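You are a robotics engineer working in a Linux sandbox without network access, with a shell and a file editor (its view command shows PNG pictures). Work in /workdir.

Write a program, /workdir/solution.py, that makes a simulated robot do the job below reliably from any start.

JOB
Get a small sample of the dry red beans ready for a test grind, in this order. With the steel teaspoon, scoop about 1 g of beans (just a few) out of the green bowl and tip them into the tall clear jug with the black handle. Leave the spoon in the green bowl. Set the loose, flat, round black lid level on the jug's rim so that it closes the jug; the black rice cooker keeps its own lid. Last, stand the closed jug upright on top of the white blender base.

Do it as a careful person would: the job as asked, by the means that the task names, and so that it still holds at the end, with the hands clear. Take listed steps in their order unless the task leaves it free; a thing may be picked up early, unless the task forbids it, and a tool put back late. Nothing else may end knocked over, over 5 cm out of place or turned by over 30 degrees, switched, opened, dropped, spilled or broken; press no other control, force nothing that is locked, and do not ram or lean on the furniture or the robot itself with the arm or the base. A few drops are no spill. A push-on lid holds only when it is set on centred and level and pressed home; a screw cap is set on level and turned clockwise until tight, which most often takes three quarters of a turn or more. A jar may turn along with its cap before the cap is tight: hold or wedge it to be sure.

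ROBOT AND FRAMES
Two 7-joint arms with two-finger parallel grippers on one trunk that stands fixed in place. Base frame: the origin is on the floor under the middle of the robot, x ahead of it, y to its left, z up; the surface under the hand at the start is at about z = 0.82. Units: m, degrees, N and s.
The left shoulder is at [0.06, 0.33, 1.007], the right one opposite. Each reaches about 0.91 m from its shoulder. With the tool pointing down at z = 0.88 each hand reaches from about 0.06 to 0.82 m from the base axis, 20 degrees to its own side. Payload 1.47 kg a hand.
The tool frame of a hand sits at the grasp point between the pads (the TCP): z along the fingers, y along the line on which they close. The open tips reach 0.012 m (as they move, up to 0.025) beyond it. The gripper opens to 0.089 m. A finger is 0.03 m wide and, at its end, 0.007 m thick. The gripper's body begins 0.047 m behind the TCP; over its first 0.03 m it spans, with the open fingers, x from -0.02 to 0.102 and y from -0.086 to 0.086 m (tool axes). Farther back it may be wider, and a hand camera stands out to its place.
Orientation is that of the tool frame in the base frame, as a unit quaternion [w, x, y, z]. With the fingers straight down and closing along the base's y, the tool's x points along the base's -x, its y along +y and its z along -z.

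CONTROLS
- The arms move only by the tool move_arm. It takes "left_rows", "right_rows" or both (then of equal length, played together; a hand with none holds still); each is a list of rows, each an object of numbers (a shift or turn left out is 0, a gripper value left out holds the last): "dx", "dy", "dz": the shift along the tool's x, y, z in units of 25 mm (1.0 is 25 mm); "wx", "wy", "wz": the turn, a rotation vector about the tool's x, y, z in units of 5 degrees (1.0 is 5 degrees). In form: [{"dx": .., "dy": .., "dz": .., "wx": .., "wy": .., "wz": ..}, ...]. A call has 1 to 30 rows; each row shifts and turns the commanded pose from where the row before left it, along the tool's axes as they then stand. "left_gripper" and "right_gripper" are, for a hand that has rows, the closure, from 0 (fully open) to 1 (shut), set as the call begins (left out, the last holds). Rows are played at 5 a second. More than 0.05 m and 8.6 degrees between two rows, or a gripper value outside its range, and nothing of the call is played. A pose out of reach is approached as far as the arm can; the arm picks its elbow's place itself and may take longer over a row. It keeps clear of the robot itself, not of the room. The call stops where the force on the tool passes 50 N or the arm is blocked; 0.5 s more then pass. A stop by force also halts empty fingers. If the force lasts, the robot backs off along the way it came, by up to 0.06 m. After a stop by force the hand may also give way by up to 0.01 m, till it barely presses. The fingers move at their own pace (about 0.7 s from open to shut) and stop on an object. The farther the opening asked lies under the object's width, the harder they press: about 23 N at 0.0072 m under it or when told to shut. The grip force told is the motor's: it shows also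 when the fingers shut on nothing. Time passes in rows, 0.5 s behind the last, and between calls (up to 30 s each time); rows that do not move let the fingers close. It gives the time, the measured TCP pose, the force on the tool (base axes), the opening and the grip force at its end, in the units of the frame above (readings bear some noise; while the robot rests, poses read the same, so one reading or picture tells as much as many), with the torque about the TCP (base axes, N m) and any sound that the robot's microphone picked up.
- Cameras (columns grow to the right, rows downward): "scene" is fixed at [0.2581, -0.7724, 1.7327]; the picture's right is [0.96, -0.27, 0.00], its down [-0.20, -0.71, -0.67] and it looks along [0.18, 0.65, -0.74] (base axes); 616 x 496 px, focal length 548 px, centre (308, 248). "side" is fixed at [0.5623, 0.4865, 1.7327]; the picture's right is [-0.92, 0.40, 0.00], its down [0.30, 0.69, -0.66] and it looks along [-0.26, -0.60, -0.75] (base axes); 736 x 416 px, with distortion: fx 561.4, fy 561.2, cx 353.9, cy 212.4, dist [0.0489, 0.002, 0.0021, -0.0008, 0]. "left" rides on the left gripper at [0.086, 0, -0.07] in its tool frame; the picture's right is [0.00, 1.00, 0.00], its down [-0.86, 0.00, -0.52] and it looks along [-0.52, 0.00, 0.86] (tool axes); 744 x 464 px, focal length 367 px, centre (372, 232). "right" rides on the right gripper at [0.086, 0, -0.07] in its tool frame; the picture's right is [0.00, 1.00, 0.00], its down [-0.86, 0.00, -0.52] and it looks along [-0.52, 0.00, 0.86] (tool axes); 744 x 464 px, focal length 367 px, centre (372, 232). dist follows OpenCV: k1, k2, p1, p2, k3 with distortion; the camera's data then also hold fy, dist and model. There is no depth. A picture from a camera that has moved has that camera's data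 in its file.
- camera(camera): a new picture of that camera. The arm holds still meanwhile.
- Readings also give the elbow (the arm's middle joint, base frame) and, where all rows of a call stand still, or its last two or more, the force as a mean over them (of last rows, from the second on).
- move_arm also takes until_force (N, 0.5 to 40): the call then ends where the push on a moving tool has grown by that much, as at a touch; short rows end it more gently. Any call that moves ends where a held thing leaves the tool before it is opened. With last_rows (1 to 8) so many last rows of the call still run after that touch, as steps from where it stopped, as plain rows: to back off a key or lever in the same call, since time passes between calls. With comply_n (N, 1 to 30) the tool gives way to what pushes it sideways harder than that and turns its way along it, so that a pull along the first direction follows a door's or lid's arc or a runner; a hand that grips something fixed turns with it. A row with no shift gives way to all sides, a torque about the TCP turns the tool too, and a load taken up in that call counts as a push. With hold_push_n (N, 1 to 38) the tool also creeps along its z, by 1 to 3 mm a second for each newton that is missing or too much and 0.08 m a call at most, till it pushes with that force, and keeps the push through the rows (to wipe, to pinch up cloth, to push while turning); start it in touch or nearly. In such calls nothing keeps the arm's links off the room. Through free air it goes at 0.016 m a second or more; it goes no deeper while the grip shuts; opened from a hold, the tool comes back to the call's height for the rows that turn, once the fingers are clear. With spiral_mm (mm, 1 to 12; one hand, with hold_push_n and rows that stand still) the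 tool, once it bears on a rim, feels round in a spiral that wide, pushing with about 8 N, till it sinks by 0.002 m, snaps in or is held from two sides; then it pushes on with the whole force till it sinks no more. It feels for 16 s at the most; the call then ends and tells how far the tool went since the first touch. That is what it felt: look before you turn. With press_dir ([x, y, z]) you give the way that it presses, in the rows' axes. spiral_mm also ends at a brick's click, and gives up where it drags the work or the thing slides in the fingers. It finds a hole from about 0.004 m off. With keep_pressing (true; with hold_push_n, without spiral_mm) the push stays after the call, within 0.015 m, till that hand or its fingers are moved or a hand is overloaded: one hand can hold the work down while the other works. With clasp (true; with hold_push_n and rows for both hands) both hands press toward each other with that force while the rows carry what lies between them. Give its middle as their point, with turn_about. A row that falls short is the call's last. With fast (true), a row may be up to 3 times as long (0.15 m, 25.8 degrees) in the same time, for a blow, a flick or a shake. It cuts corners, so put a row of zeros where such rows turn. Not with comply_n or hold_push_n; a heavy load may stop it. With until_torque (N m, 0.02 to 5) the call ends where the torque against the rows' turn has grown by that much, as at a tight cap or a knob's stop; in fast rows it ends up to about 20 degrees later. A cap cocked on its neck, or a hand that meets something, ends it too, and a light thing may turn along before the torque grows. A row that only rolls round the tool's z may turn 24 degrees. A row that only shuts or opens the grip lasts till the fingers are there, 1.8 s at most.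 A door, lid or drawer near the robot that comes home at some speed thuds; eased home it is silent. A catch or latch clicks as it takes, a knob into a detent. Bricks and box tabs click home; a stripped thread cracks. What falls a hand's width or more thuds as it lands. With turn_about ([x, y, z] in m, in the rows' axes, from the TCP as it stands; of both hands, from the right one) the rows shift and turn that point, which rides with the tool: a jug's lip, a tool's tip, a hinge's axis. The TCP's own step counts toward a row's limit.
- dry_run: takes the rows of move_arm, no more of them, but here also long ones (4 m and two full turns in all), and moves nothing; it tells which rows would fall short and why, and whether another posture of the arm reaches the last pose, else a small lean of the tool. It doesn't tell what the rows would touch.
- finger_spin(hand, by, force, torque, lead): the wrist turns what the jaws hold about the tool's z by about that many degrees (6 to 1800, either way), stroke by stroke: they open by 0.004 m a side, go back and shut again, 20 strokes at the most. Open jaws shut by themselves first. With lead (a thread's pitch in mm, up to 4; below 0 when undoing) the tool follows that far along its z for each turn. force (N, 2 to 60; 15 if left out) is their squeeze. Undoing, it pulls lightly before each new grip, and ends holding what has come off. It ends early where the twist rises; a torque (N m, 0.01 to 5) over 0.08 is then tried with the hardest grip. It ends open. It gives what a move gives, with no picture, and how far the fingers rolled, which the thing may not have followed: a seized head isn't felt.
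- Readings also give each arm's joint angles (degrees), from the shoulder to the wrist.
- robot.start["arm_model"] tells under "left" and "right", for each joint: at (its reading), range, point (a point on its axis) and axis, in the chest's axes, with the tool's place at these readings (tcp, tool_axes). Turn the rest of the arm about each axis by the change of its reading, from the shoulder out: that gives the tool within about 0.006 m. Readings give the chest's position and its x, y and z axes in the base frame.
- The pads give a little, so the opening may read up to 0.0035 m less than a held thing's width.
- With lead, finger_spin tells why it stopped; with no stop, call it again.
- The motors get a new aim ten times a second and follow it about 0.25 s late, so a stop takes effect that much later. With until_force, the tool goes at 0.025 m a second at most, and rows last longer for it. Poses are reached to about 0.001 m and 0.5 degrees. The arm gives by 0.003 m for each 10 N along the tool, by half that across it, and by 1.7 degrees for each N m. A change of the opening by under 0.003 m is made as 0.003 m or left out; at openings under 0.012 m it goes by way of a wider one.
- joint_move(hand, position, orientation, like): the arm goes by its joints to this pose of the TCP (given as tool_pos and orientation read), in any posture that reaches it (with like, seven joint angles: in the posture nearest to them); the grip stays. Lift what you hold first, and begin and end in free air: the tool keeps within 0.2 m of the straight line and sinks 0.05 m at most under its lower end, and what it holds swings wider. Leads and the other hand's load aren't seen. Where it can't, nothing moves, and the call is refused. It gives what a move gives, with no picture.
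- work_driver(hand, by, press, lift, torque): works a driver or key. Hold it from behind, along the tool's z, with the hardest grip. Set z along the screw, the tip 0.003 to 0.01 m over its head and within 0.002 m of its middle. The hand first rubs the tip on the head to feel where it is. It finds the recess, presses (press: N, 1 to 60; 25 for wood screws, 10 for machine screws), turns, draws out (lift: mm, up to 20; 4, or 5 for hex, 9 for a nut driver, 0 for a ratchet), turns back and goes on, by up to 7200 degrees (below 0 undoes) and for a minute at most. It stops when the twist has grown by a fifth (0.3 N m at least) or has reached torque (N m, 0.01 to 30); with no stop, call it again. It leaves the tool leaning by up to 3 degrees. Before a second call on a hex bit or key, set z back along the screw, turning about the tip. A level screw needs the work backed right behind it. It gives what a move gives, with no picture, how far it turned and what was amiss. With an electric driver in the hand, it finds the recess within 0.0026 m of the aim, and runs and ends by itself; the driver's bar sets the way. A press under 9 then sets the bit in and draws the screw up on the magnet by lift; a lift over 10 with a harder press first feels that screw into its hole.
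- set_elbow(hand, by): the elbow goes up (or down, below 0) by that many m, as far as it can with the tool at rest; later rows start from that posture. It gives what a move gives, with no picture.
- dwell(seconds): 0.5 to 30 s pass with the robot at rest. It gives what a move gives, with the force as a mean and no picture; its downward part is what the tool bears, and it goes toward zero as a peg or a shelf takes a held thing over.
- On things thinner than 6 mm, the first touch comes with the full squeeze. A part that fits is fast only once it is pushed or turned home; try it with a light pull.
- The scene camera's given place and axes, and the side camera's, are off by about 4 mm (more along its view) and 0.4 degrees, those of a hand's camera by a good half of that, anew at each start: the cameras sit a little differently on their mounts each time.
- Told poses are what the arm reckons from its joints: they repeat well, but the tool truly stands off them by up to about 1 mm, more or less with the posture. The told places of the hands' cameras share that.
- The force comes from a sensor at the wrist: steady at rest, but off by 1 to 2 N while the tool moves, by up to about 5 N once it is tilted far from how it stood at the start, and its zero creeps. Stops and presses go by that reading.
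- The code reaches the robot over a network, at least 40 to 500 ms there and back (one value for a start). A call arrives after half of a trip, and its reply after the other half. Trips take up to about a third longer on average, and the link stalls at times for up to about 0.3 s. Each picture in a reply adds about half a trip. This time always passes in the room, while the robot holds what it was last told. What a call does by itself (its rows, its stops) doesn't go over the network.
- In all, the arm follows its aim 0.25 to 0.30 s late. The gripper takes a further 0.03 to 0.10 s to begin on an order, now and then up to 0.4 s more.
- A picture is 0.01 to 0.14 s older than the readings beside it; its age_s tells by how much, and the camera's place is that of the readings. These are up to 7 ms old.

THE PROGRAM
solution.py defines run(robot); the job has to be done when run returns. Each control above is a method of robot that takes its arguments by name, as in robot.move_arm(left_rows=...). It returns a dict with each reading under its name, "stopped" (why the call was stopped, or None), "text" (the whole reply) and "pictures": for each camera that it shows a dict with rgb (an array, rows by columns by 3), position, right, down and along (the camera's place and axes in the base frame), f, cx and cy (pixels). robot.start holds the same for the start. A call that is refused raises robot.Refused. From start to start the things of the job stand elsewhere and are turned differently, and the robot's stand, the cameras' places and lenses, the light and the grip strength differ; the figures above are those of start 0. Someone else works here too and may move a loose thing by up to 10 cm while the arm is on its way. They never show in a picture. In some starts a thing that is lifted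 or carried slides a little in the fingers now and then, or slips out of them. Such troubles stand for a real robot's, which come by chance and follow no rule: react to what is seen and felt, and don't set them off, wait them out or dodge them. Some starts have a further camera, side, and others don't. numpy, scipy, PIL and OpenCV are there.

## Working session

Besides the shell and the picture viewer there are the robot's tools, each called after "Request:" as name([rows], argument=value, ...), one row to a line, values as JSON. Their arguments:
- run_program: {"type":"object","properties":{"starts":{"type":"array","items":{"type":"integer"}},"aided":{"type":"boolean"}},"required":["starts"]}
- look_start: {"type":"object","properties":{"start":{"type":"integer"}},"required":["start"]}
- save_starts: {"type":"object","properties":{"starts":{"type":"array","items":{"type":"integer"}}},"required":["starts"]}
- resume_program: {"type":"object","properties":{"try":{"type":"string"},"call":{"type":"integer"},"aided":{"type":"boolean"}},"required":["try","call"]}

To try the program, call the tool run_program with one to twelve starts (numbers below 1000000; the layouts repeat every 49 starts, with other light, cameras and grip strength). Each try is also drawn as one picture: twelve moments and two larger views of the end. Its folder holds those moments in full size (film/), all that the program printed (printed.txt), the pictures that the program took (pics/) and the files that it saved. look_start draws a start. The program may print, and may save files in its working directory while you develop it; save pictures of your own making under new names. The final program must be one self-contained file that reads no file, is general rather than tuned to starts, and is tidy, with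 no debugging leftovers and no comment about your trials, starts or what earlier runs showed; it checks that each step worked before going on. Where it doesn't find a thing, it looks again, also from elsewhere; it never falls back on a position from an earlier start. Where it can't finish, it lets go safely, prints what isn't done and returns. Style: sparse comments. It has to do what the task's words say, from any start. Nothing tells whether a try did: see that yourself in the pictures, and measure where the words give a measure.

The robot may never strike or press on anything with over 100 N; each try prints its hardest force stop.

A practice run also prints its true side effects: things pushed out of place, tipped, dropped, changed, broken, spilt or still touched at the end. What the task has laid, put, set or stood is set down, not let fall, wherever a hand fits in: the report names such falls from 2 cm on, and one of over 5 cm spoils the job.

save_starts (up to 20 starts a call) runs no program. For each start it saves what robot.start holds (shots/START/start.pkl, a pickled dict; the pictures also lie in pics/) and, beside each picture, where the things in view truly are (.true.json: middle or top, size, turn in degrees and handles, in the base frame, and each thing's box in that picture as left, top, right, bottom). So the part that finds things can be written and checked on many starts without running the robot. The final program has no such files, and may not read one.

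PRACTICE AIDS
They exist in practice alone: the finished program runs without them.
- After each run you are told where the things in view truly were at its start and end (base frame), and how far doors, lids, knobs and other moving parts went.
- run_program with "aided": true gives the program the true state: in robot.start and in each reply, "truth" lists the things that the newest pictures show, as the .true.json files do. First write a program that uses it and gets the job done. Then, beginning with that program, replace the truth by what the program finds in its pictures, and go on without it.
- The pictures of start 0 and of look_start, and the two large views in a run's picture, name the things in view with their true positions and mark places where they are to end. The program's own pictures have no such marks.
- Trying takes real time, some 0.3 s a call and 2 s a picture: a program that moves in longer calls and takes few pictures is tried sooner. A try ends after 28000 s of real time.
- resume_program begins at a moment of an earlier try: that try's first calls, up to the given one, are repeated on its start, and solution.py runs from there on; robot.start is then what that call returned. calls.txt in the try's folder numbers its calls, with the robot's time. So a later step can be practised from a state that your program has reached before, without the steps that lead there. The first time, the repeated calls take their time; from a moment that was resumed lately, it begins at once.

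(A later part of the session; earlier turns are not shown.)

```bash
cd /workdir && cat src/g_job.py
```

```text
# ---------------------------------------------------------------- ways of the hand and of what it holds

STROKE = [(-0.012, 0.02), (0.0, 0.0065), (0.02, 0.0065), (0.033, 0.0075), (0.04, 0.015), (0.044, 0.024), (0.046, 0.035), (0.046, 0.05), (0.045, 0.085)]
TIPPINGS = [(yaw, *angles) for yaw in range(-180, 180, 30) for angles in ((35, 85), (35, -85), (72, 0))]


def spoon_descent(spoon, lean, slant, along=0.002, around=0):
    """The way down to just over the grip on the handle; the camera is on the side of the spoon's bowl unless turned around."""
    p, r = spoon
    yaw = bearing(r[:, 0]) + around
    tool = pointing(yaw, lean)
    grip = p + along * r[:, 0] + 0.015 * np.sin(np.radians(lean)) * UP - 0.025 * tool[:, 2]
    back = -np.tan(np.radians(slant)) * heading(yaw)
    return [(grip + h * UP + min(h - 0.005, 0.065) * back, tool) for h in (SAFE_HEIGHT - grip[2], 0.15, 0.07, 0.005)]


def spoon_at(centre, yaw, ahead, height, pitch=None):
    """The spoon with its tip ahead of a centre; without a pitch, as flat as the bowl's rim lets it."""
    if pitch is None:
        run, rise = ahead + 0.066, BOWL_H - height
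        pitch = max(0.0, np.degrees(np.arctan2(rise, run) + np.arcsin(0.009 / np.hypot(rise, run))))
    r = attitude(yaw, pitch)
    return at(centre, height) + ahead * heading(yaw) - r @ SPOON_TIP, r


def into_bowl(bowl, yaw):
    return [spoon_at(bowl, yaw, -0.012, height, 46) for height in (0.22, 0.15, 0.08)]


def scoop(bowl, yaw):
    return [spoon_at(bowl, yaw, *point) for point in STROKE] + [spoon_at(bowl, yaw, 0.04, 0.115, -22), spoon_at(bowl, yaw, 0.04, 0.115, -8)]


def spoon_over(centre, height, *angles):
    r = attitude(*angles)
    return at(centre, height) - r @ SPOON_HOLLOW, r


def tipping(centre, rim, yaw, pitch, roll):
    """From level over a vessel to tipped out in its mouth, and back."""
    low = rim + 0.025 * abs(np.sin(np.radians(roll)))
    level = spoon_over(centre, rim + 0.05, yaw, -8, 0)
    return [level, spoon_over(centre, rim + 0.025, yaw, 0.3 * pitch, 0.3 * roll), spoon_over(centre, low + 0.005, yaw, pitch, roll), level]


def laying(bowl, yaw):
    return [spoon_at(bowl, yaw, -0.008, 0.02, 46), spoon_at(bowl, yaw, 0.005, 0.008, 45), spoon_at(bowl, yaw, 0.03, 0.008, 33)]


def lid_descent(lid, yaw, lean):
    tool = pointing(yaw, lean)
    tilt = np.sin(np.radians(lean))
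    grip = lid[0] + (0.0275 + 0.015 * abs(tilt)) * UP + 0.015 * tilt * heading(yaw) - 0.0205 * tool[:, 2]
    return [(grip + h * UP, tool) for h in (SAFE_HEIGHT - grip[2], 0.13, 0.05, 0.0)]


def jug_descent(jug, side, swing, dip):
    p, r = jug
    tool = pointing(bearing(r[:, 0]) + side * (90 + swing), 90 - dip)
    grip = p + HANDLE_R * r[:, 0] + 0.133 * UP - 0.004 * tool[:, 2], tool
    far = backed(grip, 0.1)
    return [raised(far, max(SAFE_HEIGHT + 0.02 - far[0][2], 0.02)), far, backed(grip, 0.055), grip]


def carrying(start, goal, height, turned):
    """A level thing lifted from one place and brought over another, its foot at that height."""
    return [start, (at(start[0], height), start[1]), (at(goal, height), turn(UP, turned) @ start[1])]


def gripping(in_hand, poses):
    """The tool's poses that put a held thing in these poses."""
    return [compose(pose, inverse(in_hand)) for pose in poses]


# ---------------------------------------------------------------- the job

class Job(Rig):

    def __init__(self, robot):
        super().__init__(robot)
        self.beans = self.strokes = 0
        self.yaws = []

    def where(self, name):
        return self.counter.poses[name]

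    def survey(self):
        pictures = {hand: [self.picture(hand, self.robot.start["pictures"][hand])] for hand in HANDS}
        self.counter.measure_wall([pictures[hand][0] for hand in HANDS])
        for hand in HANDS:
            self.park(hand)
        for hand in HANDS:
            pictures[hand].append(self.picture(hand))
            offsets, found = zip(*map(camera_offset, pictures[hand]))
            self.offsets[hand] = np.average(offsets, 0, np.array(found) ** 4 + 1e-9) * (max(found) > 0.5)
            SAY('   offsets', hand, np.round(1000 * np.array(offsets), 1).tolist(), np.round(found, 2))  #DEV
            for picture in pictures[hand]:
                picture.eye = picture.eye + picture.tool[1] @ self.offsets[hand]
        pictures = pictures["left"] + pictures["right"]
        for name in ("bowl", "jug", "lid", "base", "cooker", *MUGS, "spoon"):
            self.counter.discover(name, pictures)
        self.counter.missing |= {"bowl", "jug", "lid", "base", "spoon"} - self.counter.poses.keys()
        SAY('   wall', self.counter.wall)  #DEV
        for picture in pictures[1::2]:
            self.counter.update(picture)
        self.find_missing()

    def find_missing(self):
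        """Look from one place after another until all is found again."""
        views = [(hand, None) for hand in HANDS] + [("left", (0.3, 0.12)), ("right", (0.3, -0.25)), ("left", (0.22, -0.05)), ("right", (0.42, -0.1)), ("left", (0.42, 0.25))]
        for hand, place in views:
            if not self.counter.missing:
                return
            if place and self.held:
                hand = other(self.holder)
            if place:
                try:
                    if not self.held:
                        self.park(other(hand))
                    self.travel(hand, [(self.planner(hand), [(np.array([*place, 1.22]), pointing(180, 12))])])
                except Trouble:
                    continue
            picture = self.picture(hand)
            self.counter.update(picture)
            for name in sorted(self.counter.missing):
                self.counter.discover(name, [picture])
        if self.counter.missing:
            raise Trouble("cannot find the " + " and the ".join(sorted(self.counter.missing)))

    def rate(self, hand, legs):
        return best_posture(legs, self.joints(hand))[1]

    def rate_from_here(self, hand, legs):
        room = min(planner.hand_clearance(poses) for planner, poses in legs) / 0.015
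        return room if room <= 0 else min(room, follow_legs(legs, self.joints(hand)[None])[0])

    def held_pose(self):
        return compose(self.pose(self.holder), self.in_hand)

    def check_way(self, hand, name, was, poses, touch):
        """Look, and make sure that the thing aimed at is still about where it was and that the way is clear."""
        picture = self.look(hand)
        now = self.where(name)
        if self.counter.missing:
            raise Trouble(f"the {min(self.counter.missing)} is not where it was")
        if np.linalg.norm(now[0] - was[0]) > 0.02 or angle_between(now[1], was[1]) > 10:
            raise Trouble(f"the {name} has moved")
        if self.planner(hand, touch).hand_clearance(poses()) < -0.003:
            raise Trouble("something stands in the way")
        return picture

    def close_in(self, hand, name, way, touch):
        was = self.where(name)
        for stage in range(1, len(way())):
            self.check_way(hand, name, was, lambda: [self.pose(hand)] + way()[stage:], touch)
            self.creep(hand, way()[stage])

    def take_hold(self, hand, name, tool):
        self.holder, self.held, self.in_hand = hand, name, compose(inverse(tool), self.counter.forget(name))

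    def let_go(self, opening):
        hand, name, pose = self.holder, self.held, self.held_pose()
        self.holder = self.held = None
        self.grip(hand, opening)
        return name, pose

    def bring(self, poses, **options):
        self.go(self.holder, *gripping(self.in_hand, poses), **options)

    # ------------------------------------------------------------ beans

    def spoon_leg(self, hand, in_hand, touch, poses):
        return [(self.planner(hand, touch, 0.007, ("spoon", in_hand), True), gripping(in_hand, poses))]

    def stroke_leg(self, hand, in_hand, yaw):
        bowl = self.where("bowl")[0]
        return self.spoon_leg(hand, in_hand, ("bowl", "table"), into_bowl(bowl, yaw) + scoop(bowl, yaw))

    def delivery_legs(self, hand, in_hand, start, tip):
        way = tipping(self.where("jug")[0], JUG_H, *tip)
        lifted = raised(start, max(way[0][0][2] - start[0][2], 0.001))
        return self.spoon_leg(hand, in_hand, (), [start, lifted, way[0]]) + self.spoon_leg(hand, in_hand, ("jug",), way)

    def plan_stroke(self, hand, in_hand):
        """The legs of a stroke, if may be through beans that the last ones left alone, from which the jug can be reached."""
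        bowl, jug = self.where("bowl")[0], self.where("jug")[0]
        now = bearing((self.pose(hand)[1] @ in_hand[1])[:, 0]) if self.yaws else 0.0
        worn = lambda yaw: sum(0.3 * 0.6 ** k for k, old in enumerate(self.yaws[::-1]) if abs(wrap(yaw - old)) < 25)
        stroke = functools.cache(lambda yaw: self.rate(hand, self.stroke_leg(hand, in_hand, yaw)))
        tipped = functools.cache(lambda tip: self.rate(hand, self.spoon_leg(hand, in_hand, ("jug",), tipping(jug, JUG_H, *tip))))
        legs = lambda yaw, tip: self.stroke_leg(hand, in_hand, yaw) + self.delivery_legs(hand, in_hand, scoop(bowl, yaw)[-1], tip)
        options = [(worn(yaw) + abs(wrap(yaw - now)) / 600 + abs(wrap(tip[0] - yaw)) / 700, (yaw, tip))
                   for yaw in range(-180, 180, 30) for tip in TIPPINGS if abs(wrap(tip[0] - yaw)) <= 120]
        rate = lambda yaw, tip: -1 if stroke(yaw) <= 0 or tipped(tip) < 0.2 else self.rate(hand, legs(yaw, tip))
        yaw, tip = best_of(options, rate, "scoop and tip the beans")
        return yaw, legs(yaw, tip)

    def pinch_legs(self, hand, spoon, *how):
        down = spoon_descent(spoon, *how)
        load = "spoon", compose(inverse(down[-1]), raised(spoon, 0.005))
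        return [(self.planner(hand, ("table", "spoon"), 0.02, load, True), down)]

    def plan_pinch(self, spoon, least):
        """The hand, and its lean and slant, for a grip that is fit for scooping."""
        scoops = {}

        def rate(hand, lean, slant):
            score = self.rate(hand, self.pinch_legs(hand, spoon, lean, slant))
            if score > least and hand not in scoops:
                try:
                    scoops[hand] = self.plan_stroke(hand, compose(inverse(spoon_descent(spoon, 25, 0)[-1]), raised(spoon, 0.005)))
                except Trouble:
                    scoops[hand] = None
            return score if scoops.get(hand) else -1

        usual = "left" if self.where("bowl")[0][1] > -0.2 else "right"
        options = [(abs(lean - 25) / 60 + abs(slant - 15) / 300 + 0.05 * (hand != usual), (hand, lean, slant))
                   for hand in HANDS for lean, slant in ((25, 15), (25, 0), (30, 30), (35, 35), (18, 0), (12, 0))]
        return best_of(options, rate, "take the spoon for scooping", least)

    def take_spoon(self):
        try:
            how = self.plan_pinch(self.where("spoon"), 0.4)
        except Trouble:
            self.shift_spoon()
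            how = self.plan_pinch(self.where("spoon"), 0.0)
        self.pinch_spoon(*how)

    def shift_spoon(self):
        """Lay a hemmed-in spoon where it can be taken properly."""
        spoon = self.where("spoon")
        options = [(abs(lean - 15) / 200 + 0.05 * bool(around) - 2 * along, (hand, lean, slant, along, around)) for hand in HANDS
                   for lean, slant in ((15, 0), (0, 0), (25, 25), (35, 35)) for along in (0.002, -0.025) for around in (0, 180)]
        hand, lean, _, *grip = how = best_of(options, lambda hand, *how: self.rate(hand, self.pinch_legs(hand, spoon, *how)), "reach the spoon")
        self.pinch_spoon(*how)
        posts = [p for posts in self.counter.posts().values() for p in posts]
        spots = [at((self.counter.wall - back, y), 0) for back in (0.57, 0.52, 0.45) for y in np.arange(-0.3, 0.35, 0.05)]
        options = [(0.3 * np.linalg.norm(p - spoon[0]) + max(0.12 - room, 0) * 3 + abs(wrap(yaw - bearing(spoon[1][:, 0]))) / 2000, (p, yaw))
                   for p in spots if (room := post_gap(p[None], np.zeros(1), posts)) > 0.05 for yaw in (-90, -45, 45, 90, 135)]

        def rate(p, yaw):
            pose = p, attitude(yaw)
            score = self.rate(hand, self.pinch_legs(hand, pose, lean, 0, *grip))
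            return score if score < 0.3 else min(score, max(self.rate(h, self.pinch_legs(h, pose, 25, 15)) for h in HANDS))

        p, yaw = best_of(options, rate, "lay the spoon down")
        legs = self.pinch_legs(hand, (p, attitude(yaw)), lean, 0, *grip)
        way = legs[0][1]
        self.travel(hand, legs)
        for stage in (1, 2, 3):
            self.check_way(hand, "bowl", self.where("bowl"), lambda: way[stage - 1:], ("table",))
            self.creep(hand, way[stage])
        self.touch(hand, -0.012 * UP, 2)
        self.let_go(0.02)
        self.counter.poses["spoon"], self.counter.doubt["spoon"] = (p, attitude(yaw)), 0.01
        self.go(hand, *way[-2::-1], step=0.025)
        self.look(hand)

    def pinch_spoon(self, hand, *how):
        way = lambda: spoon_descent(self.where("spoon"), *how)
        self.park(other(hand))
        self.grip(hand, 0.02)
        self.travel(hand, self.pinch_legs(hand, self.where("spoon"), *how))
        self.close_in(hand, "spoon", way, ("table", "spoon"))
        for _ in range(3):
            picture = self.picture(hand)
            offset, found = camera_offset(picture)
            SAY('   offset', np.round(1000 * offset, 2), round(found, 2))  #DEV
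            if found > 0.6:
                self.offsets[hand] = self.offsets[hand] + offset
                picture.eye = picture.eye + picture.tool[1] @ offset
            pose, found, in_sight = self.counter.refit("spoon", self.where("spoon"), picture, (0.005, 0.002, 0.001, 0.0005))
            if not found:
                self.counter.missing.add("spoon")
                raise Trouble("the spoon is not between the fingers")
            self.counter.poses["spoon"] = pose
            shift, (p, r) = way()[-1][0] - picture.tool[0], self.pose(hand)
            SAY('   centring', np.round(1000 * r.T @ shift, 2), round(found, 2), round(angle_between(picture.tool[1], way()[-1][1]), 2))  #DEV
            if abs(shift @ r[:, 1]) < 0.00025:
                break
            self.go(hand, (p + shift, way()[-1][1]))
        if not self.touch(hand, -0.012 * UP, 3):
            raise Trouble("the fingers did not meet the counter")
        self.picture(hand)  #DEV
        width = self.grip(hand, 0)
        picture = self.picture(hand)
        self.take_hold(hand, "spoon", picture.tool)
        self.see_spoon(picture)
        self.go(hand, raised(self.pose(hand), 0.012), step=0.004)
        self.go(hand, *spoon_descent(pose, *how)[-2::-1], step=0.025)
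        self.see_spoon(self.picture(hand))

    def see_spoon(self, picture):
        """Measure how the spoon sits in the fingers."""
        pose, found, in_sight = fit(EDGES["spoon"], compose(picture.tool, self.in_hand), picture,
                                    (0.004, 0.001, 0.001, 0.2, 0.1, 0.03), (0.006, 0.003, 0.0015, 0.0008, 0.0005))
        HELD(self, pose, found, in_sight)  #DEV
        if found > 0.5:
            self.in_hand = compose(inverse(picture.tool), pose)

    def take_stroke(self):
        hand, was = self.holder, self.where("bowl")
        yaw, legs = self.plan_stroke(hand, self.in_hand)
        way = lambda: self.stroke_leg(hand, self.in_hand, yaw)[0][1]
        self.travel(hand, legs)
        for stage in (1, 2):
            self.check_way(hand, "bowl", was, lambda: way()[stage - 1:], ("bowl", "table"))
            self.creep(hand, way()[stage])
        self.see_spoon(self.check_way(hand, "bowl", was, lambda: way()[2:], ("bowl", "table")))
        self.strokes += 1
        self.yaws.append(yaw)
        self.go(hand, way()[3], step=0.02)
        self.go(hand, *way()[4:-2], step=0.005, degrees=2.5)
        MARK(self, 'raw')  #DEV
        self.picture(hand)  #DEV
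        self.go(hand, *way()[-2:], step=0.01, degrees=3)
        MARK(self, 'count')  #DEV
        self.picture(hand)

    def tip_back(self):
        hand, now, bowl = self.holder, self.held_pose(), self.where("bowl")[0]
        way = lambda height, tip: tipping(bowl, height, *tip)
        options = [(abs(wrap(tip[0] - bearing(now[1][:, 0]))) / 500 + 3 * (height - BOWL_H), (height, tip)) for tip in TIPPINGS for height in (BOWL_H, 0.1, 0.14)]
        rate = lambda *how: self.rate_from_here(hand, self.spoon_leg(hand, self.in_hand, ("bowl",), [now] + way(*how)))
        poses = way(*best_of(options, rate, "tip the beans back"))
        self.bring(poses[:3], step=0.015, degrees=6)
        self.bring(poses[3:])
        self.withdraw(hand)

    def plan_delivery(self):
        hand, now = self.holder, self.held_pose()
        options = [(abs(wrap(tip[0] - bearing(now[1][:, 0]))) / 500, (tip,)) for tip in TIPPINGS]
        tip, = best_of(options, lambda tip: self.rate_from_here(hand, self.delivery_legs(hand, self.in_hand, now, tip)), "tip the beans into the jug")
        return tip, self.delivery_legs(hand, self.in_hand, now, tip)[0][1]

    def deliver(self):
        hand = self.holder
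        self.look(hand)
        self.go(hand, self.plan_delivery()[1][1], step=0.015)
        self.look(hand)
        was = self.where("jug")
        tip, way = self.plan_delivery()
        self.go(hand, *way[1:], step=0.012, degrees=3)
        MARK(self, 'over')  #DEV
        self.check_way(hand, "jug", was, lambda: [self.pose(hand)], ())
        poses = tipping(self.where("jug")[0], JUG_H, *tip)
        self.bring(poses[:3], step=0.01, degrees=5)
        MARK(self, 'tipped')  #DEV
        self.picture(hand)
        self.bring(poses[3:])
        self.peer_into_jug(hand, tip[0])

    def fetch_beans(self):
        while self.strokes < 5:
            if not self.held:
                self.take_spoon()
            self.take_stroke()
            if self.strokes in (1, 5):
                self.deliver()
            else:
                self.tip_back()

    def peer_into_jug(self, hand, yaw):
        """A picture from straight over the jug, with the spoon swung out of the line of sight."""
        def legs(more, roll):
            r = attitude(yaw + more, 0, roll) @ self.in_hand[1].T
            return [(self.planner(hand), [(at(self.where("jug")[0], 0.375) - r @ CAMERA_AT, r)])]

        options = [(abs(more) / 300, (more, roll)) for more in (0, -45, 45, -90, 90, 180) for roll in (-20, 20)]
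        self.travel(hand, legs(*best_of(options, lambda *how: self.rate(hand, legs(*how)), "look into the jug")))
        MARK(self, 'injug')  #DEV
        return self.picture(hand)

    def leave_spoon(self):
        if not self.held:
            self.take_spoon()
        hand, was = self.holder, self.where("bowl")
        way = lambda yaw: gripping(self.in_hand, into_bowl(self.where("bowl")[0], yaw) + laying(self.where("bowl")[0], yaw))
        legs = lambda yaw: [(self.planner(hand, ("bowl", "table"), 0.025), way(yaw) + [raised(backed(way(yaw)[-1], 0.05), 0.1)])]
        now = bearing(compose(self.pose(hand), self.in_hand)[1][:, 0])
        yaw, = best_of([(abs(wrap(yaw - now)) / 600, (yaw,)) for yaw in range(-180, 180, 30)], lambda yaw: self.rate(hand, legs(yaw)), "lay the spoon in the bowl")
        self.travel(hand, legs(yaw))
        self.close_in(hand, "bowl", lambda: way(yaw)[:3], ("bowl", "table"))
        self.see_spoon(self.check_way(hand, "bowl", was, lambda: way(yaw)[2:], ("bowl", "table")))
        self.go(hand, way(yaw)[3], step=0.02)
        self.go(hand, *way(yaw)[4:], step=0.005, degrees=2.5)
        _, pose = self.let_go(0.025)
        self.go(hand, backed(self.pose(hand), 0.05), step=0.015)
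        self.counter.extra["spoon handle"] = [[*(pose[0] - 0.06 * pose[1][:, 0])[:2], 0.015, TABLE + 0.05, TABLE + 0.09]]
        self.picture(hand)
        self.withdraw(hand)

    # ------------------------------------------------------------ lid

    def lid_legs(self, hand, yaw, lean, turned):
        lid, jug = self.where("lid"), self.where("jug")[0]
        down = lid_descent(lid, yaw, lean)
        load = "lid", compose(inverse(down[-1]), lid)
        over = gripping(load[1], carrying(lid, jug, JUG_H + 0.03, turned))
        seat = raised(over[-1], LID_SEAT - JUG_H - 0.03)
        return [(self.planner(hand, ("lid",), 0.075, ahead=True), down),
                (self.planner(hand, ("lid", "table"), 0.052, load, True), over),
                (self.planner(hand, ("lid", "jug"), 0.075, load, True), [over[-1], seat, backed(seat, 0.04)])]

    def close_jug(self):
        options = [(0.15 * (hand == "left") + abs(lean) / 150 + abs(turned) / 400 + abs(wrap(yaw - 180)) / 1000, (hand, yaw, lean, turned))
                   for hand in HANDS for yaw in range(0, 360, 45) for lean in (0, -15, 15) for turned in (0, -45, 45)]
        hand, yaw, lean, turned = best_of(options, lambda hand, *how: self.rate(hand, self.lid_legs(hand, *how)), "put the lid on the jug")
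        self.park(other(hand))
        self.grip(hand, 0.075)
        self.travel(hand, self.lid_legs(hand, yaw, lean, turned))
        self.close_in(hand, "lid", lambda: lid_descent(self.where("lid"), yaw, lean), ("lid",))
        width = self.grip(hand, 0)
        lid = self.where("lid")
        self.take_hold(hand, "lid", self.pose(hand))
        self.see_lid(self.picture(hand))
        self.bring([raised(lid, 0.02)], step=0.005)
        self.bring(carrying(lid, self.where("jug")[0], JUG_H + 0.03, turned)[1:2], step=0.025)
        self.look(hand)
        over = carrying(lid, self.where("jug")[0], JUG_H + 0.03, turned)[-1]
        self.bring([over], step=0.025)
        self.see_lid(self.look(hand))
        over = carrying(lid, self.where("jug")[0], JUG_H + 0.008, turned)[-1]
        self.bring([over], step=0.01)
        f0, t0 = self.feel(hand)
        self.touch(hand, -0.03 * UP, 3)
        f1, t1 = self.feel(hand)
        SAY('   seat', compose(self.pose(hand), self.in_hand)[0] - [0, 0, TABLE + LID_SEAT], f1 - f0, t1 - t0)  #DEV
        self.picture(hand)
        self.let_go(0.075)
        self.go(hand, backed(self.pose(hand), 0.04), step=0.015)
        self.counter.poses["closed jug"], self.counter.doubt["closed jug"] = self.counter.forget("jug"), 0.01
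        self.look(hand)

    def see_lid(self, picture):
        pose, found, in_sight = fit(EDGES["lid"], compose(picture.tool, self.in_hand), picture,
                                    (0.004, 0.004, 0.002, 0.03, 0.03, 0), (0.008, 0.004, 0.002, 0.001))
        HELD(self, pose, found, in_sight)  #DEV
        if found > 0.5:
            self.in_hand = compose(inverse(picture.tool), pose)

    # ------------------------------------------------------------ jug

    def jug_legs(self, hand, side, swing, dip, turned):
        jug, base = self.where("closed jug"), self.where("base")[0]
        down = jug_descent(jug, side, swing, dip)
        load = "closed jug", compose(inverse(down[-1]), jug)
        over = gripping(load[1], carrying(jug, base, BASE_H + 0.025, turned))
        seat = raised(over[-1], -0.025)
        legs = [(self.planner(hand, ("closed jug",), 0.03, ahead=True), down)]
        self.counter.forget("closed jug")
        legs += [(self.planner(hand, ("table",), 0.018, load, True), over), (self.planner(hand, ("base",), 0.03, load, True), [over[-1], seat]),
                 (self.planner(hand, (), 0.03, ahead=True), [seat, backed(seat, 0.08)])]
        self.counter.poses["closed jug"] = jug
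        return legs

    def mount_jug(self):
        options = [(abs(dip - 43) / 70 + abs(swing - 20) / 80 + abs(turned) / 600, (hand, side, swing, dip, turned))
                   for hand in HANDS for side in (-1, 1) for swing, dip in ((20, 43), (28, 43), (22, 35), (22, 52)) for turned in (0, -35, 35, -70, 70, -110, 110)]
        hand, *how, turned = best_of(options, lambda hand, *how: self.rate(hand, self.jug_legs(hand, *how)), "put the jug on the base")
        self.park(other(hand))
        self.grip(hand, 0.03)
        self.travel(hand, self.jug_legs(hand, *how, turned))
        self.close_in(hand, "closed jug", lambda: jug_descent(self.where("closed jug"), *how), ("closed jug",))
        f0, t0 = self.feel(hand)
        width = self.grip(hand, 0)
        jug = self.where("closed jug")
        self.take_hold(hand, "closed jug", self.pose(hand))
        self.see_jug(self.picture(hand))
        self.go(hand, raised(self.pose(hand), 0.025), step=0.004)
        f1, t1 = self.feel(hand)
        SAY('   lifted', f1 - f0, t1 - t0)  #DEV
        self.see_jug(self.picture(hand))
        self.bring(carrying(jug, self.where("base")[0], BASE_H + 0.025, turned)[1:2], step=0.015, degrees=3)
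        self.see_jug(self.look(hand))
        self.bring(carrying(jug, self.where("base")[0], BASE_H + 0.025, turned)[2:], step=0.015, degrees=3)
        self.see_jug(self.look(hand))
        self.bring(carrying(jug, self.where("base")[0], BASE_H + 0.01, turned)[2:], step=0.005, degrees=2)
        self.see_jug(self.picture(hand))
        f0, t0 = self.feel(hand)
        self.touch(hand, -0.025 * UP, 7)
        f1, t1 = self.feel(hand)
        SAY('   stood', compose(self.pose(hand), self.in_hand)[0] - [0, 0, TABLE + BASE_H], f1 - f0, t1 - t0)  #DEV
        self.picture(hand)
        _, pose = self.let_go(0.03)
        self.creep(hand, backed(self.pose(hand), 0.08))
        self.counter.poses["closed jug"] = at(pose[0], BASE_H), attitude(bearing(pose[1][:, 0]))
        self.look(hand)

    def see_jug(self, picture):
        pose, found, in_sight = fit(EDGES["closed jug"], compose(picture.tool, self.in_hand), picture,
                                    (0.01, 0.01, 0.005, 0.08, 0.08, 0.1), (0.015, 0.008, 0.004, 0.002, 0.001))
        HELD(self, pose, found, in_sight)  #DEV
        if found > 0.4:
            self.in_hand = compose(inverse(picture.tool), pose)

    def recover(self):
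        for hand in HANDS:
            if hand == self.holder and self.opening(hand) < 0.002:
                name, pose = self.let_go(0.02)
                self.counter.poses[name], self.counter.doubt[name] = (at(pose[0], 0), attitude(bearing(pose[1][:, 0]))), 0.1
                self.counter.missing.add(name)
            self.withdraw(hand)
        self.find_missing()


def run(robot):
    job = Job(robot)
    for step in (job.survey, job.fetch_beans, job.leave_spoon, job.close_jug, job.mount_jug):
        for attempt in range(4):
            try:
                SAY('STEP', step.__name__, attempt)  #DEV
                if attempt:
                    job.recover()
                step()
                break
            except Trouble as trouble:
                SAY('TROUBLE', trouble)  #DEV
                print(step.__name__, str(trouble)[:110])
        else:
            return
```

```bash
cd /workdir; cat build.sh dev/log2.py dev/offline.py dev/fake.py dev/lib.py dev/marks.py dev/beans.py dev/lg.sh; ls runs
```

```text
#!/bin/bash
# ./build.sh -> dev build with logging; ./build.sh final -> tidy build
cd /workdir
if [ "$1" = final ]; then cat src/*.py | grep -v '#DEV$' > solution.py; else cat src/*.py dev/log2.py "$@" > solution.py; fi
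python3 -m py_compile solution.py && wc -l solution.py
import pickle as _pickle
_T, _P, _M = {}, [], []
import time as _time
_N = [0]
_F = open('log.txt', 'a', buffering=1)
def SAY(*a):
    print(*a, file=_F)
def LOG(rig, control, a, r):
    _N[0] += 1
    _T.update(TRUTH(r))
    if control == 'camera':
        SAY(f'  [{_N[0]}] camera {a["camera"]}')
        _P.append((_N[0], a['camera'], rig.opening(a['camera']), rig.offsets[a['camera']], rig.held, rig.holder, rig.in_hand, dict(rig.counter.poses), TRUTH(r), _M.pop() if _M else None))
        _pickle.dump(_P, open('pics.pkl', 'wb')); return
    if control == 'dry_run': return
    h = a.get('hand') or ('left' if 'left_rows' in a else 'right' if 'right_rows' in a else getattr(rig, '_h', 'left'))
    rig._h = h
    p, R = rig.pose(h)
    x = {k: v for k, v in a.items() if not k.endswith('rows') and k not in ('hand', 'position', 'orientation', 'like')}
    extra = f' like_err={np.abs(np.degrees(rig.joints(h)) - a["like"]).max():.0f}' if 'like' in a else ''
    snd = [l for l in r['text'].split('\n') if 'sound' in l or 'heard' in l]
    SAY(f'  [{_N[0]}] {r["time"]:.1f} {control[:5]} {h[0]} n={len(a.get(h + "_rows", []))} {x or ""} p={p.round(4).tolist()} z={R[:, 2].round(2).tolist()} w={rig.opening(h)}/{r[h + "_grasp_force"]} F={r.get(h + "_mean force", r[h + "_contact_force"])} T={r[h + "_ft_torque"]} q={np.degrees(rig.joints(h)).round().astype(int).tolist()}{extra} {snd or ""} {(r["stopped"] or "")[:110]}')
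def TRUTH(r):
    t = r.get('truth') or []
    out = {}
    for x in t:
        k = x['name']
        while k in out: k += '+'
        out[k] = x
    return out
_NAMES = {'bowl': 'plastic bowl', 'lid': 'blender lid', 'base': 'blender', 'spoon': 'teaspoon', 'jug': 'blender jug', 'closed jug': 'blender jug'}
def MARK(rig, what): _M.append(what)
def NOTE(name, old, pose, found, in_sight, doubt):
    t = _T.get(_NAMES.get(name)); err = ''
    if t:
        c = np.array(t['centre'][:2]) - (0.025 * heading(t['yaw'])[:2] if 'jug' in name else 0)
        err = f' err={(1000 * (pose[0][:2] - c)).round(1).tolist()}' + (f",{wrap(bearing(pose[1][:, 0]) - t['yaw']):.1f}" if name in ('spoon', 'jug', 'closed jug') else '')
    d = 1000 * np.linalg.norm(pose[0] - old[0]) if old else -1
    SAY(f'   note {name} {pose[0][:2].round(4).tolist()} {bearing(pose[1][:, 0]):.0f} f={found:.2f} s={in_sight:.2f} doubt={1000 * doubt:.1f} moved={d:.1f}{err}')
def HELD(rig, pose, found, in_sight):
    was = compose(rig.pose(rig.holder), rig.in_hand); d = compose(inverse(was), pose); t = _T.get(_NAMES[rig.held], {})
    e = Rotation.from_matrix(pose[1]).as_euler('ZYX', degrees=True).round(1).tolist()
    SAY(f'   held {rig.held} f={found:.2f} s={in_sight:.2f} shift={(1000 * d[0]).round(1).tolist()} turn={Rotation.from_matrix(d[1]).as_rotvec(degrees=True).round(1).tolist()} at={pose[0].round(4).tolist()} ypr={e} true={t.get("centre")} {t.get("yaw")} tilt={t.get("tilt")} z={t.get("foot_top_z")}')
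def BEANMAP(*a): pass
exec(open('/workdir/dev/lib.py').read())
exec(open('/workdir/dev/fake.py').read())
W=pickle.load(open('tmp/world.pkl','rb'))
class Stub:
    def __init__(s,tool): s.tool=tool; s.eye=tool[0]
def camera_offset(p): return np.zeros(3),0
Counter.refit=lambda self,name,pose,*a:(pose,1,1)
Counter.update=lambda self,p:None
said=[]
def SAY(*a):
    if a[0]=='   best': said.append(f'{a[1].split()[0][:4]}{str(a[2]).replace(" ","").replace("left","L").replace("right","R").replace(chr(39),"")}{a[3]}')
class J(Job):
    def picture(s,hand,data=None): return Stub(s.pose(hand))
    def survey(s):
        s.counter.wall=W[s.n][0]; s.counter.poses=dict(W[s.n][1]); s.counter.doubt={k:0.001 for k in s.counter.poses}
        if s.jitter is not None: s.jitter(s)
        for h in HANDS: s.park(h)
    def see_spoon(s,p): pass
    see_lid=see_jug=see_spoon
    def touch(s,hand,shift,force,step=0):
        s.go(hand,(s.pose(hand)[0]+0.42*shift,s.pose(hand)[1])); return True
    def feel(s,hand): return np.zeros(3),np.zeros(3)
def one(n,jitter=None):
    f=Fake(n); f.st['stopped']=None; j=J(f); j.n=n; j.jitter=jitter; j.strokes=3; said.clear(); t0=time.time(); res='ok'
    for step in (j.survey,j.fetch_beans,j.leave_spoon,j.close_jug,j.mount_jug):
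        try: step()
        except Trouble as t:
            res=f'FAIL {step.__name__}: {t}'; break
    import re
    sc=lambda w:float(re.search(r'[-0-9.]+$',w).group())
    print(n,res,f'cpu{time.time()-t0:.0f}',*[w.replace('array([','').replace(',0.82])','') for w in said if sc(w)<0.35 or w[:4]=='reac' or os.environ.get('ALL')],flush=True)
if __name__=='__main__':
    for n in map(int,sys.argv[1:]): one(n)
import sys,time; sys.path.insert(0,'/workdir/dev')
from tr import *
class Fake:
    class Refused(Exception): pass
    def __init__(s,n):
        s.start=start(n); s.start['truth']=list(truth(n).values()); s.st=dict(s.start); s.st['text']=''
        s.ch={h:Chain(s.start['arm_model'][h],np.array(s.start['chest position'])) for h in HANDS}
        s.t=0
    def set(s,h,q):
        p,R,_,_=s.ch[h].forward(q[None]); x,y,z,w=Rotation.from_matrix(R[0]).as_quat()
        s.st=dict(s.st); s.st.update({h+'_tool_pos':p[0].tolist(),h+'_orientation':[w,x,y,z],h+'_joint angles':np.degrees(q).tolist(),'time':s.t}); return s.st
    def joint_move(s,hand,like,**k):
        s.t+=1+np.abs(np.array(like)-s.st[hand+'_joint angles']).max()/50
        return s.set(hand,np.radians(like))
    def move_arm(s,**k):
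        for h in HANDS:
            if h+'_gripper' in k: s.st[h+'_gripper_width']=0.089*(1-k[h+'_gripper'])
            if h+'_rows' in k:
                s.t+=0.8+0.2*len(k[h+'_rows'])
                q=np.radians(s.st[h+'_joint angles'])[None]; p,R,_,_=s.ch[h].forward(q); p=p[0];R=R[0]
                for r in k[h+'_rows']:
                    p=p+R@np.array([r.get(a,0) for a in('dx','dy','dz')])*.025; R=R@Rotation.from_rotvec(np.array([r.get(a,0) for a in('wx','wy','wz')])*5,degrees=True).as_matrix()
                    q,_=s.ch[h].solve(q,(p,R),5)
                s.set(h,q[0])
        return s.st
    def camera(s,camera): return {'pictures':{camera:s.start['pictures'].get(camera)}}
    def dwell(s,seconds): return {**s.st,'left_mean force':[0,0,0],'right_mean force':[0,0,0]}
import sys, os, glob, json, pickle, time, warnings
os.chdir('/workdir')
for _f in sorted(glob.glob('/workdir/src/*.py')): exec(compile(open(_f).read(), _f, 'exec'))
sys.path.insert(0, '/workdir/dev')
from tr import truth, start
np.set_printoptions(precision=4, suppress=True, linewidth=170)
def hcat(ims):
    h = max(i.shape[0] for i in ims); return np.hstack([np.pad(i, ((0, h - i.shape[0]), (0, 3), (0, 0))) for i in ims])
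def vcat(ims):
    w = max(i.shape[1] for i in ims); return np.vstack([np.pad(i, ((0, 3), (0, w - i.shape[1]), (0, 0))) for i in ims])
def grid(ims, cols): return vcat([hcat(ims[i:i + cols]) for i in range(0, len(ims), cols)])
def loadpic(path):
    path = path[:-4] if path.endswith('.png') else path
    d = json.load(open(path + '.json')); d['rgb'] = cv2.imread(path + '.png')[:, :, ::-1].copy(); return d
NAMES = {'bowl': 'plastic bowl', 'lid': 'blender lid', 'base': 'blender', 'spoon': 'teaspoon', 'jug': 'blender jug'}
def true_pose(T, name):
    t = T[NAMES[name]]; c = np.array(t['centre'][:2])
    if name == 'jug': c = c - 0.025 * heading(t['yaw'])[:2]
    return at(c, 0), attitude(t['yaw'])
def overlay(pic, rgb, edges, pose, size=400, reach=0.002, gamma=0.7, label=None):
    p, r = pose; G = edges(r.T @ (pic.eye - p))
    uv = np.concatenate([pic.pixels(p + P @ r.T) for _, P, _ in G]); uv = uv[(uv[:, 0] > -50) & (uv[:, 0] < 800) & (uv[:, 1] > -50) & (uv[:, 1] < 520)]
    if not len(uv): return np.zeros((size, size, 3), np.uint8)
    c = (uv.max(0) + uv.min(0)) / 2; h = np.ptp(uv, axis=0).max() / 2 * 1.1 + 4; S = size / 2 / h
    M = np.array([[S, 0, size / 2 - S * c[0]], [0, S, size / 2 - S * c[1]]])
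    im = cv2.warpAffine((255 * (rgb[:, :, ::-1] / 255.) ** gamma).astype(np.uint8), M, (size, size), flags=cv2.INTER_CUBIC)
    for k, P, N in G:
        W = p + P @ r.T; m, cl = pic.edges(k, W, N @ r.T, reach)
        for u, c_ in zip(pic.pixels(W) @ M[:, :2].T + M[:, 2], cl):
            cv2.circle(im, tuple(np.round(u).astype(int).tolist()), 1, (255, 128, 0) if np.isnan(c_) else (0, 255, 255) if c_ > 0.3 else (255, 0, 255), -1)
    if label: cv2.putText(im, label, (3, 13), 0, 0.42, (255, 255, 255), 1)
    return im
def true_things(s):
    out = {}; mugs = []
    for f in sorted(glob.glob(f'/workdir/shots/{s}/pics/*.true.json')):
        for t in json.load(open(f))['things']:
            if t['name'] == 'plastic mug' and not any(m['centre'] == t['centre'] for m in mugs): mugs.append(t)
    T = truth(s)
    for n in NAMES:
        if NAMES[n] in T: out[n] = true_pose(T, n)
    if 'rice cooker lid' in T: out['cooker'] = at(T['rice cooker lid']['centre'], 0), attitude(0)
    return out, [(at(np.array(t['centre'][:2]) - 0.0195 * heading(t['yaw'])[:2], 0), attitude(t['yaw'])) for t in mugs]
def SAY(*a): pass
def NOTE(*a): pass
def HELD(*a): pass
def MARK(*a): pass
def LOG(*a): pass
def BEANMAP(*a): pass
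exec(open('/workdir/dev/lib.py').read())
def rows(run):
    R = pickle.load(open(f'/workdir/runs/{run}/pics.pkl','rb'))
    F = sorted((f for f in glob.glob(f'/workdir/runs/{run}/pics/*.png') if not os.path.basename(f).startswith('000_')), key=lambda f: int(os.path.basename(f).split('_')[0]))
    F = F[-len(R):] if len(F) > len(R) else F
    return [dict(n=r[0], cam=r[1], opening=r[2], offset=r[3], held=r[4], holder=r[5], in_hand=r[6], poses=r[7], truth=r[8], mark=r[9], file=f) for r, f in zip(R, F)]
def pic_of(r):
    d = loadpic(r['file']); return Picture(d, r['opening'], r['offset']), d['rgb']
def crop(rgb, c, h, size=300, gamma=0.75, label=None):
    S = size / 2 / h; M = np.array([[S, 0, size / 2 - S * c[0]], [0, S, size / 2 - S * c[1]]])
    im = cv2.warpAffine((255 * (rgb[:, :, ::-1] / 255.) ** gamma).astype(np.uint8), M, (size, size), flags=cv2.INTER_CUBIC)
    if label: cv2.putText(im, label, (3, 13), 0, 0.42, (0, 255, 255), 1)
    return im
exec(open('/workdir/dev/marks.py').read())
got=[]
def BEANMAP(*a): got.append(a)
def tile(r,run):
    got.clear(); p,rgb=pic_of(r); n=beans_in_spoon(p,compose(p.tool,r['in_hand']))
    left,im=got[0]; return n,[round(float(g[0]),2) for g in got[1:]],im,[g[1] for g in got[1:-1]]
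def draw(n,covers,im,spots,label,S=1.4):
    im=(255*np.clip(im[:,:,::-1]*0.55,0,1)**0.8).astype(np.uint8); im=cv2.resize(im,None,fx=S,fy=S,interpolation=cv2.INTER_CUBIC)
    for w,row,col in spots: cv2.circle(im,(int(col*S),int(row*S)),2,(255,255,0),-1)
    im=im[::-1].copy(); cv2.putText(im,label,(2,11),0,0.38,(0,255,255),1); cv2.putText(im,f'{n}: '+' '.join(f'{c*100:.0f}' for c in covers[-2:]),(2,im.shape[0]-4),0,0.45,(0,255,255),1)
    return im
if __name__=='__main__':
    ims=[]
    for run in sys.argv[1:]:
        for r in rows(run):
            if (r['mark'] or '') in os.environ.get('MARKS','count over').split() and r['held']=='spoon' and r['cam']==r['holder']:
                t=tile(r,run)
                if t[0] or t[1][-1]>0.25 or os.environ.get('ALL'): ims.append(draw(*t,f"{run.split('start')[1]} {r['n']} {r['mark'][:2]}"))
    print(len(ims))
    for k in range(0,len(ims),60): cv2.imwrite(f'tmp/b{k//60}.png',grid(ims[k:k+60],12))
#!/bin/bash
# lg.sh run [from-pattern] : compact log
f=/workdir/runs/$1/log.txt
sed -n "/${2:-STEP}/,\$p" $f | grep -v camera | grep -v -E "note .* moved=[0-9]\.[0-9] " | sed -e 's/ q=\[[^]]*\]//' -e 's/ z=\[[^]]*\]//' -e 's/stopped in row \([0-9]*\) ([a-z]* hand): the force on the tool changed.*/TOUCH \1/' -e "s/'until_force'/uf/" -e 's/, /,/g' -e 's/move_ //' -e 's/^ *//' | cut -c1-${3:-200}
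004_start0
005_start0
006_start0
006_start49
007_start0
007_start1
007_start15
007_start22
007_start35
007_start38
007_start4
007_start49
007_start5
007_start50
007_start8
007_start9
008_start0
008_start24
008_start42
008_start49
008_start8
008_start9
009_start0
009_start49
010_start49
010_start8
011_start49
012_start15
012_start24
012_start49
012_start8
012_start9
013_start24
013_start28
013_start49
013_start8
013_start9
013_start98
014_start1
014_start3
014_start4
014_start6
015_start1
016_start4
```

```bash
cd /workdir && cat tmp/t7.py; grep -h "held spoon" runs/014_start{1,3,6}/log.txt | cut -c1-210 | head -50
```

```text
exec(open('/workdir/dev/marks.py').read())
ims=[]
for run in sys.argv[1:]:
  ih=None; R=[r for r in rows(run) if r['held']=='spoon' and r['cam']==r['holder']]
  R=R[6:] if run.endswith('1') else R
  for r in R[1:2]+R[3:40:5]:
    p,rgb=pic_of(r); ih=ih or r['in_hand']
    pose,f,s=fit(EDGES['spoon'],compose(p.tool,ih),[p],(0.004,0.001,0.001,0.2,0.1,0.03),(0.006,0.003,0.0015,0.0008,0.0005))
    d=compose(inverse(compose(p.tool,ih)),pose)
    ims.append(overlay(p,rgb,EDGES['spoon'],compose(p.tool,ih),size=420,reach=0.001,label=f"{r['n']} {f:.2f} {(d[0]*1000).round(1)} {Rotation.from_matrix(d[1]).as_rotvec(degrees=True).round(1)}")[:300,70:350])
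cv2.imwrite('tmp/m.png',grid(ims,6))
   held spoon f=0.96 s=0.42 shift=[-1.7, -0.1, 0.6] turn=[-1.3, -0.2, -0.6] at=[0.411, 0.1573, 0.82] ypr=[-87.7, -0.1, -1.4] true=[0.411, 0.157, 0.827] -88.0 tilt=1 z=[0.82, 0.834]
   held spoon f=0.98 s=0.42 shift=[0.0, -0.1, 0.6] turn=[-0.0, -0.7, -0.1] at=[0.4114, 0.158, 1.0617] ypr=[-87.8, -0.9, -2.2] true=[0.412, 0.157, 1.069] -88.0 tilt=1 z=[1.061, 1.076]
   held spoon f=0.98 s=0.43 shift=[-0.3, -0.1, 0.6] turn=[-0.8, -2.3, 0.0] at=[0.3768, 0.2004, 0.8201] ypr=[-90.5, -2.3, -0.8] true=[0.377, 0.201, 0.827] -91.0 tilt=0 z=[0.82, 0.834]
   held spoon f=0.98 s=0.43 shift=[-0.8, 0.0, 0.7] turn=[0.6, -0.5, -0.1] at=[0.3756, 0.2178, 1.0604] ypr=[-90.7, -3.2, 0.0] true=[0.376, 0.218, 1.067] -91.0 tilt=1 z=[1.06, 1.075]
   held spoon f=0.71 s=0.44 shift=[-0.4, 0.9, 0.2] turn=[0.3, -0.7, 0.0] at=[0.3676, -0.0239, 0.9449] ypr=[0.1, 45.2, 0.3] true=[0.373, -0.024, 0.95] 0.0 tilt=49 z=[0.893, 1.008]
   held spoon f=0.81 s=0.44 shift=[-1.2, 0.0, 0.4] turn=[-0.7, -2.0, 0.2] at=[0.3773, 0.0038, 0.9454] ypr=[-29.7, 44.1, -0.3] true=[0.383, 0.001, 0.951] -30.0 tilt=47 z=[0.895, 1.007]
   held spoon f=0.92 s=0.45 shift=[-0.8, 0.1, -0.3] turn=[0.3, -2.3, 0.0] at=[0.4009, 0.0283, 0.9442] ypr=[-59.8, 43.5, 0.6] true=[0.404, 0.023, 0.951] -60.0 tilt=47 z=[0.894, 1.007]
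   held spoon f=0.92 s=0.45 shift=[-0.7, -0.3, 0.5] turn=[1.6, -2.7, -0.1] at=[0.4343, 0.036, 0.9448] ypr=[-90.5, 42.9, 1.1] true=[0.435, 0.03, 0.952] -91.0 tilt=46 z=[0.896, 1.007]
   held spoon f=0.76 s=0.46 shift=[-1.0, -0.3, 0.7] turn=[0.3, -2.2, 0.0] at=[0.4663, 0.0284, 0.9463] ypr=[-119.9, 44.1, 0.1] true=[0.464, 0.022, 0.953] -121.0 tilt=49 z=[0.896, 1.01]
   held spoon f=0.76 s=0.46 shift=[-0.8, -0.6, 0.8] turn=[0.1, -3.2, 0.2] at=[0.4663, 0.0282, 0.9448] ypr=[-120.2, 42.9, -0.2] true=[0.464, 0.022, 0.952] -121.0 tilt=48 z=[0.895, 1.008]
   held spoon f=0.83 s=0.43 shift=[-0.3, -0.5, 0.9] turn=[0.1, -0.6, -0.2] at=[0.2454, 0.1627, 0.8201] ypr=[-178.1, -0.6, 0.1] true=[0.246, 0.162, 0.827] -178.0 tilt=0 z=[0.82, 0.834]
   held spoon f=0.77 s=0.43 shift=[0.1, 0.0, 0.6] turn=[-0.9, -0.8, 0.0] at=[0.245, 0.1625, 1.0631] ypr=[-177.9, -1.8, -1.2] true=[0.246, 0.162, 1.07] -178.0 tilt=0 z=[1.063, 1.078]
   held spoon f=0.90 s=0.44 shift=[-0.9, 0.1, 0.9] turn=[-0.2, 2.9, 0.5] at=[0.4224, -0.0207, 0.9455] ypr=[120.8, 49.3, 0.5] true=[0.422, -0.017, 0.951] 121.0 tilt=53 z=[0.891, 1.012]
   held spoon f=0.91 s=0.41 shift=[-0.8, -0.2, 0.7] turn=[1.9, 1.2, -0.1] at=[0.4213, -0.022, 0.9456] ypr=[119.9, 47.2, 1.3] true=[0.42, -0.018, 0.953] 119.0 tilt=51 z=[0.894, 1.012]
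   held spoon f=1.00 s=0.40 shift=[-1.2, 0.3, 0.2] turn=[0.9, 1.8, 0.1] at=[0.3547, 0.0924, 0.9448] ypr=[-59.8, 48.0, 1.0] true=[0.358, 0.086, 0.952] -60.0 tilt=53 z=[0.891, 1.012]
   held spoon f=1.00 s=0.40 shift=[-1.7, 0.5, 0.7] turn=[-0.2, 0.4, -0.1] at=[0.3871, -0.0305, 0.9462] ypr=[89.8, 46.3, -0.4] true=[0.389, -0.025, 0.954] 89.0 tilt=53 z=[0.894, 1.013]
   held spoon f=0.93 s=0.40 shift=[-1.5, -0.1, 0.8] turn=[0.7, 3.4, -0.3] at=[0.4216, -0.0218, 0.9461] ypr=[119.5, 49.6, 0.3] true=[0.419, -0.017, 0.953] 118.0 tilt=56 z=[0.891, 1.015]
   held spoon f=0.98 s=0.40 shift=[-0.4, 0.1, 0.7] turn=[-1.0, -0.3, 0.3] at=[0.4193, -0.0206, 0.9447] ypr=[120.9, 46.0, -0.2] true=[0.417, -0.015, 0.954] 120.0 tilt=53 z=[0.894, 1.013]
```

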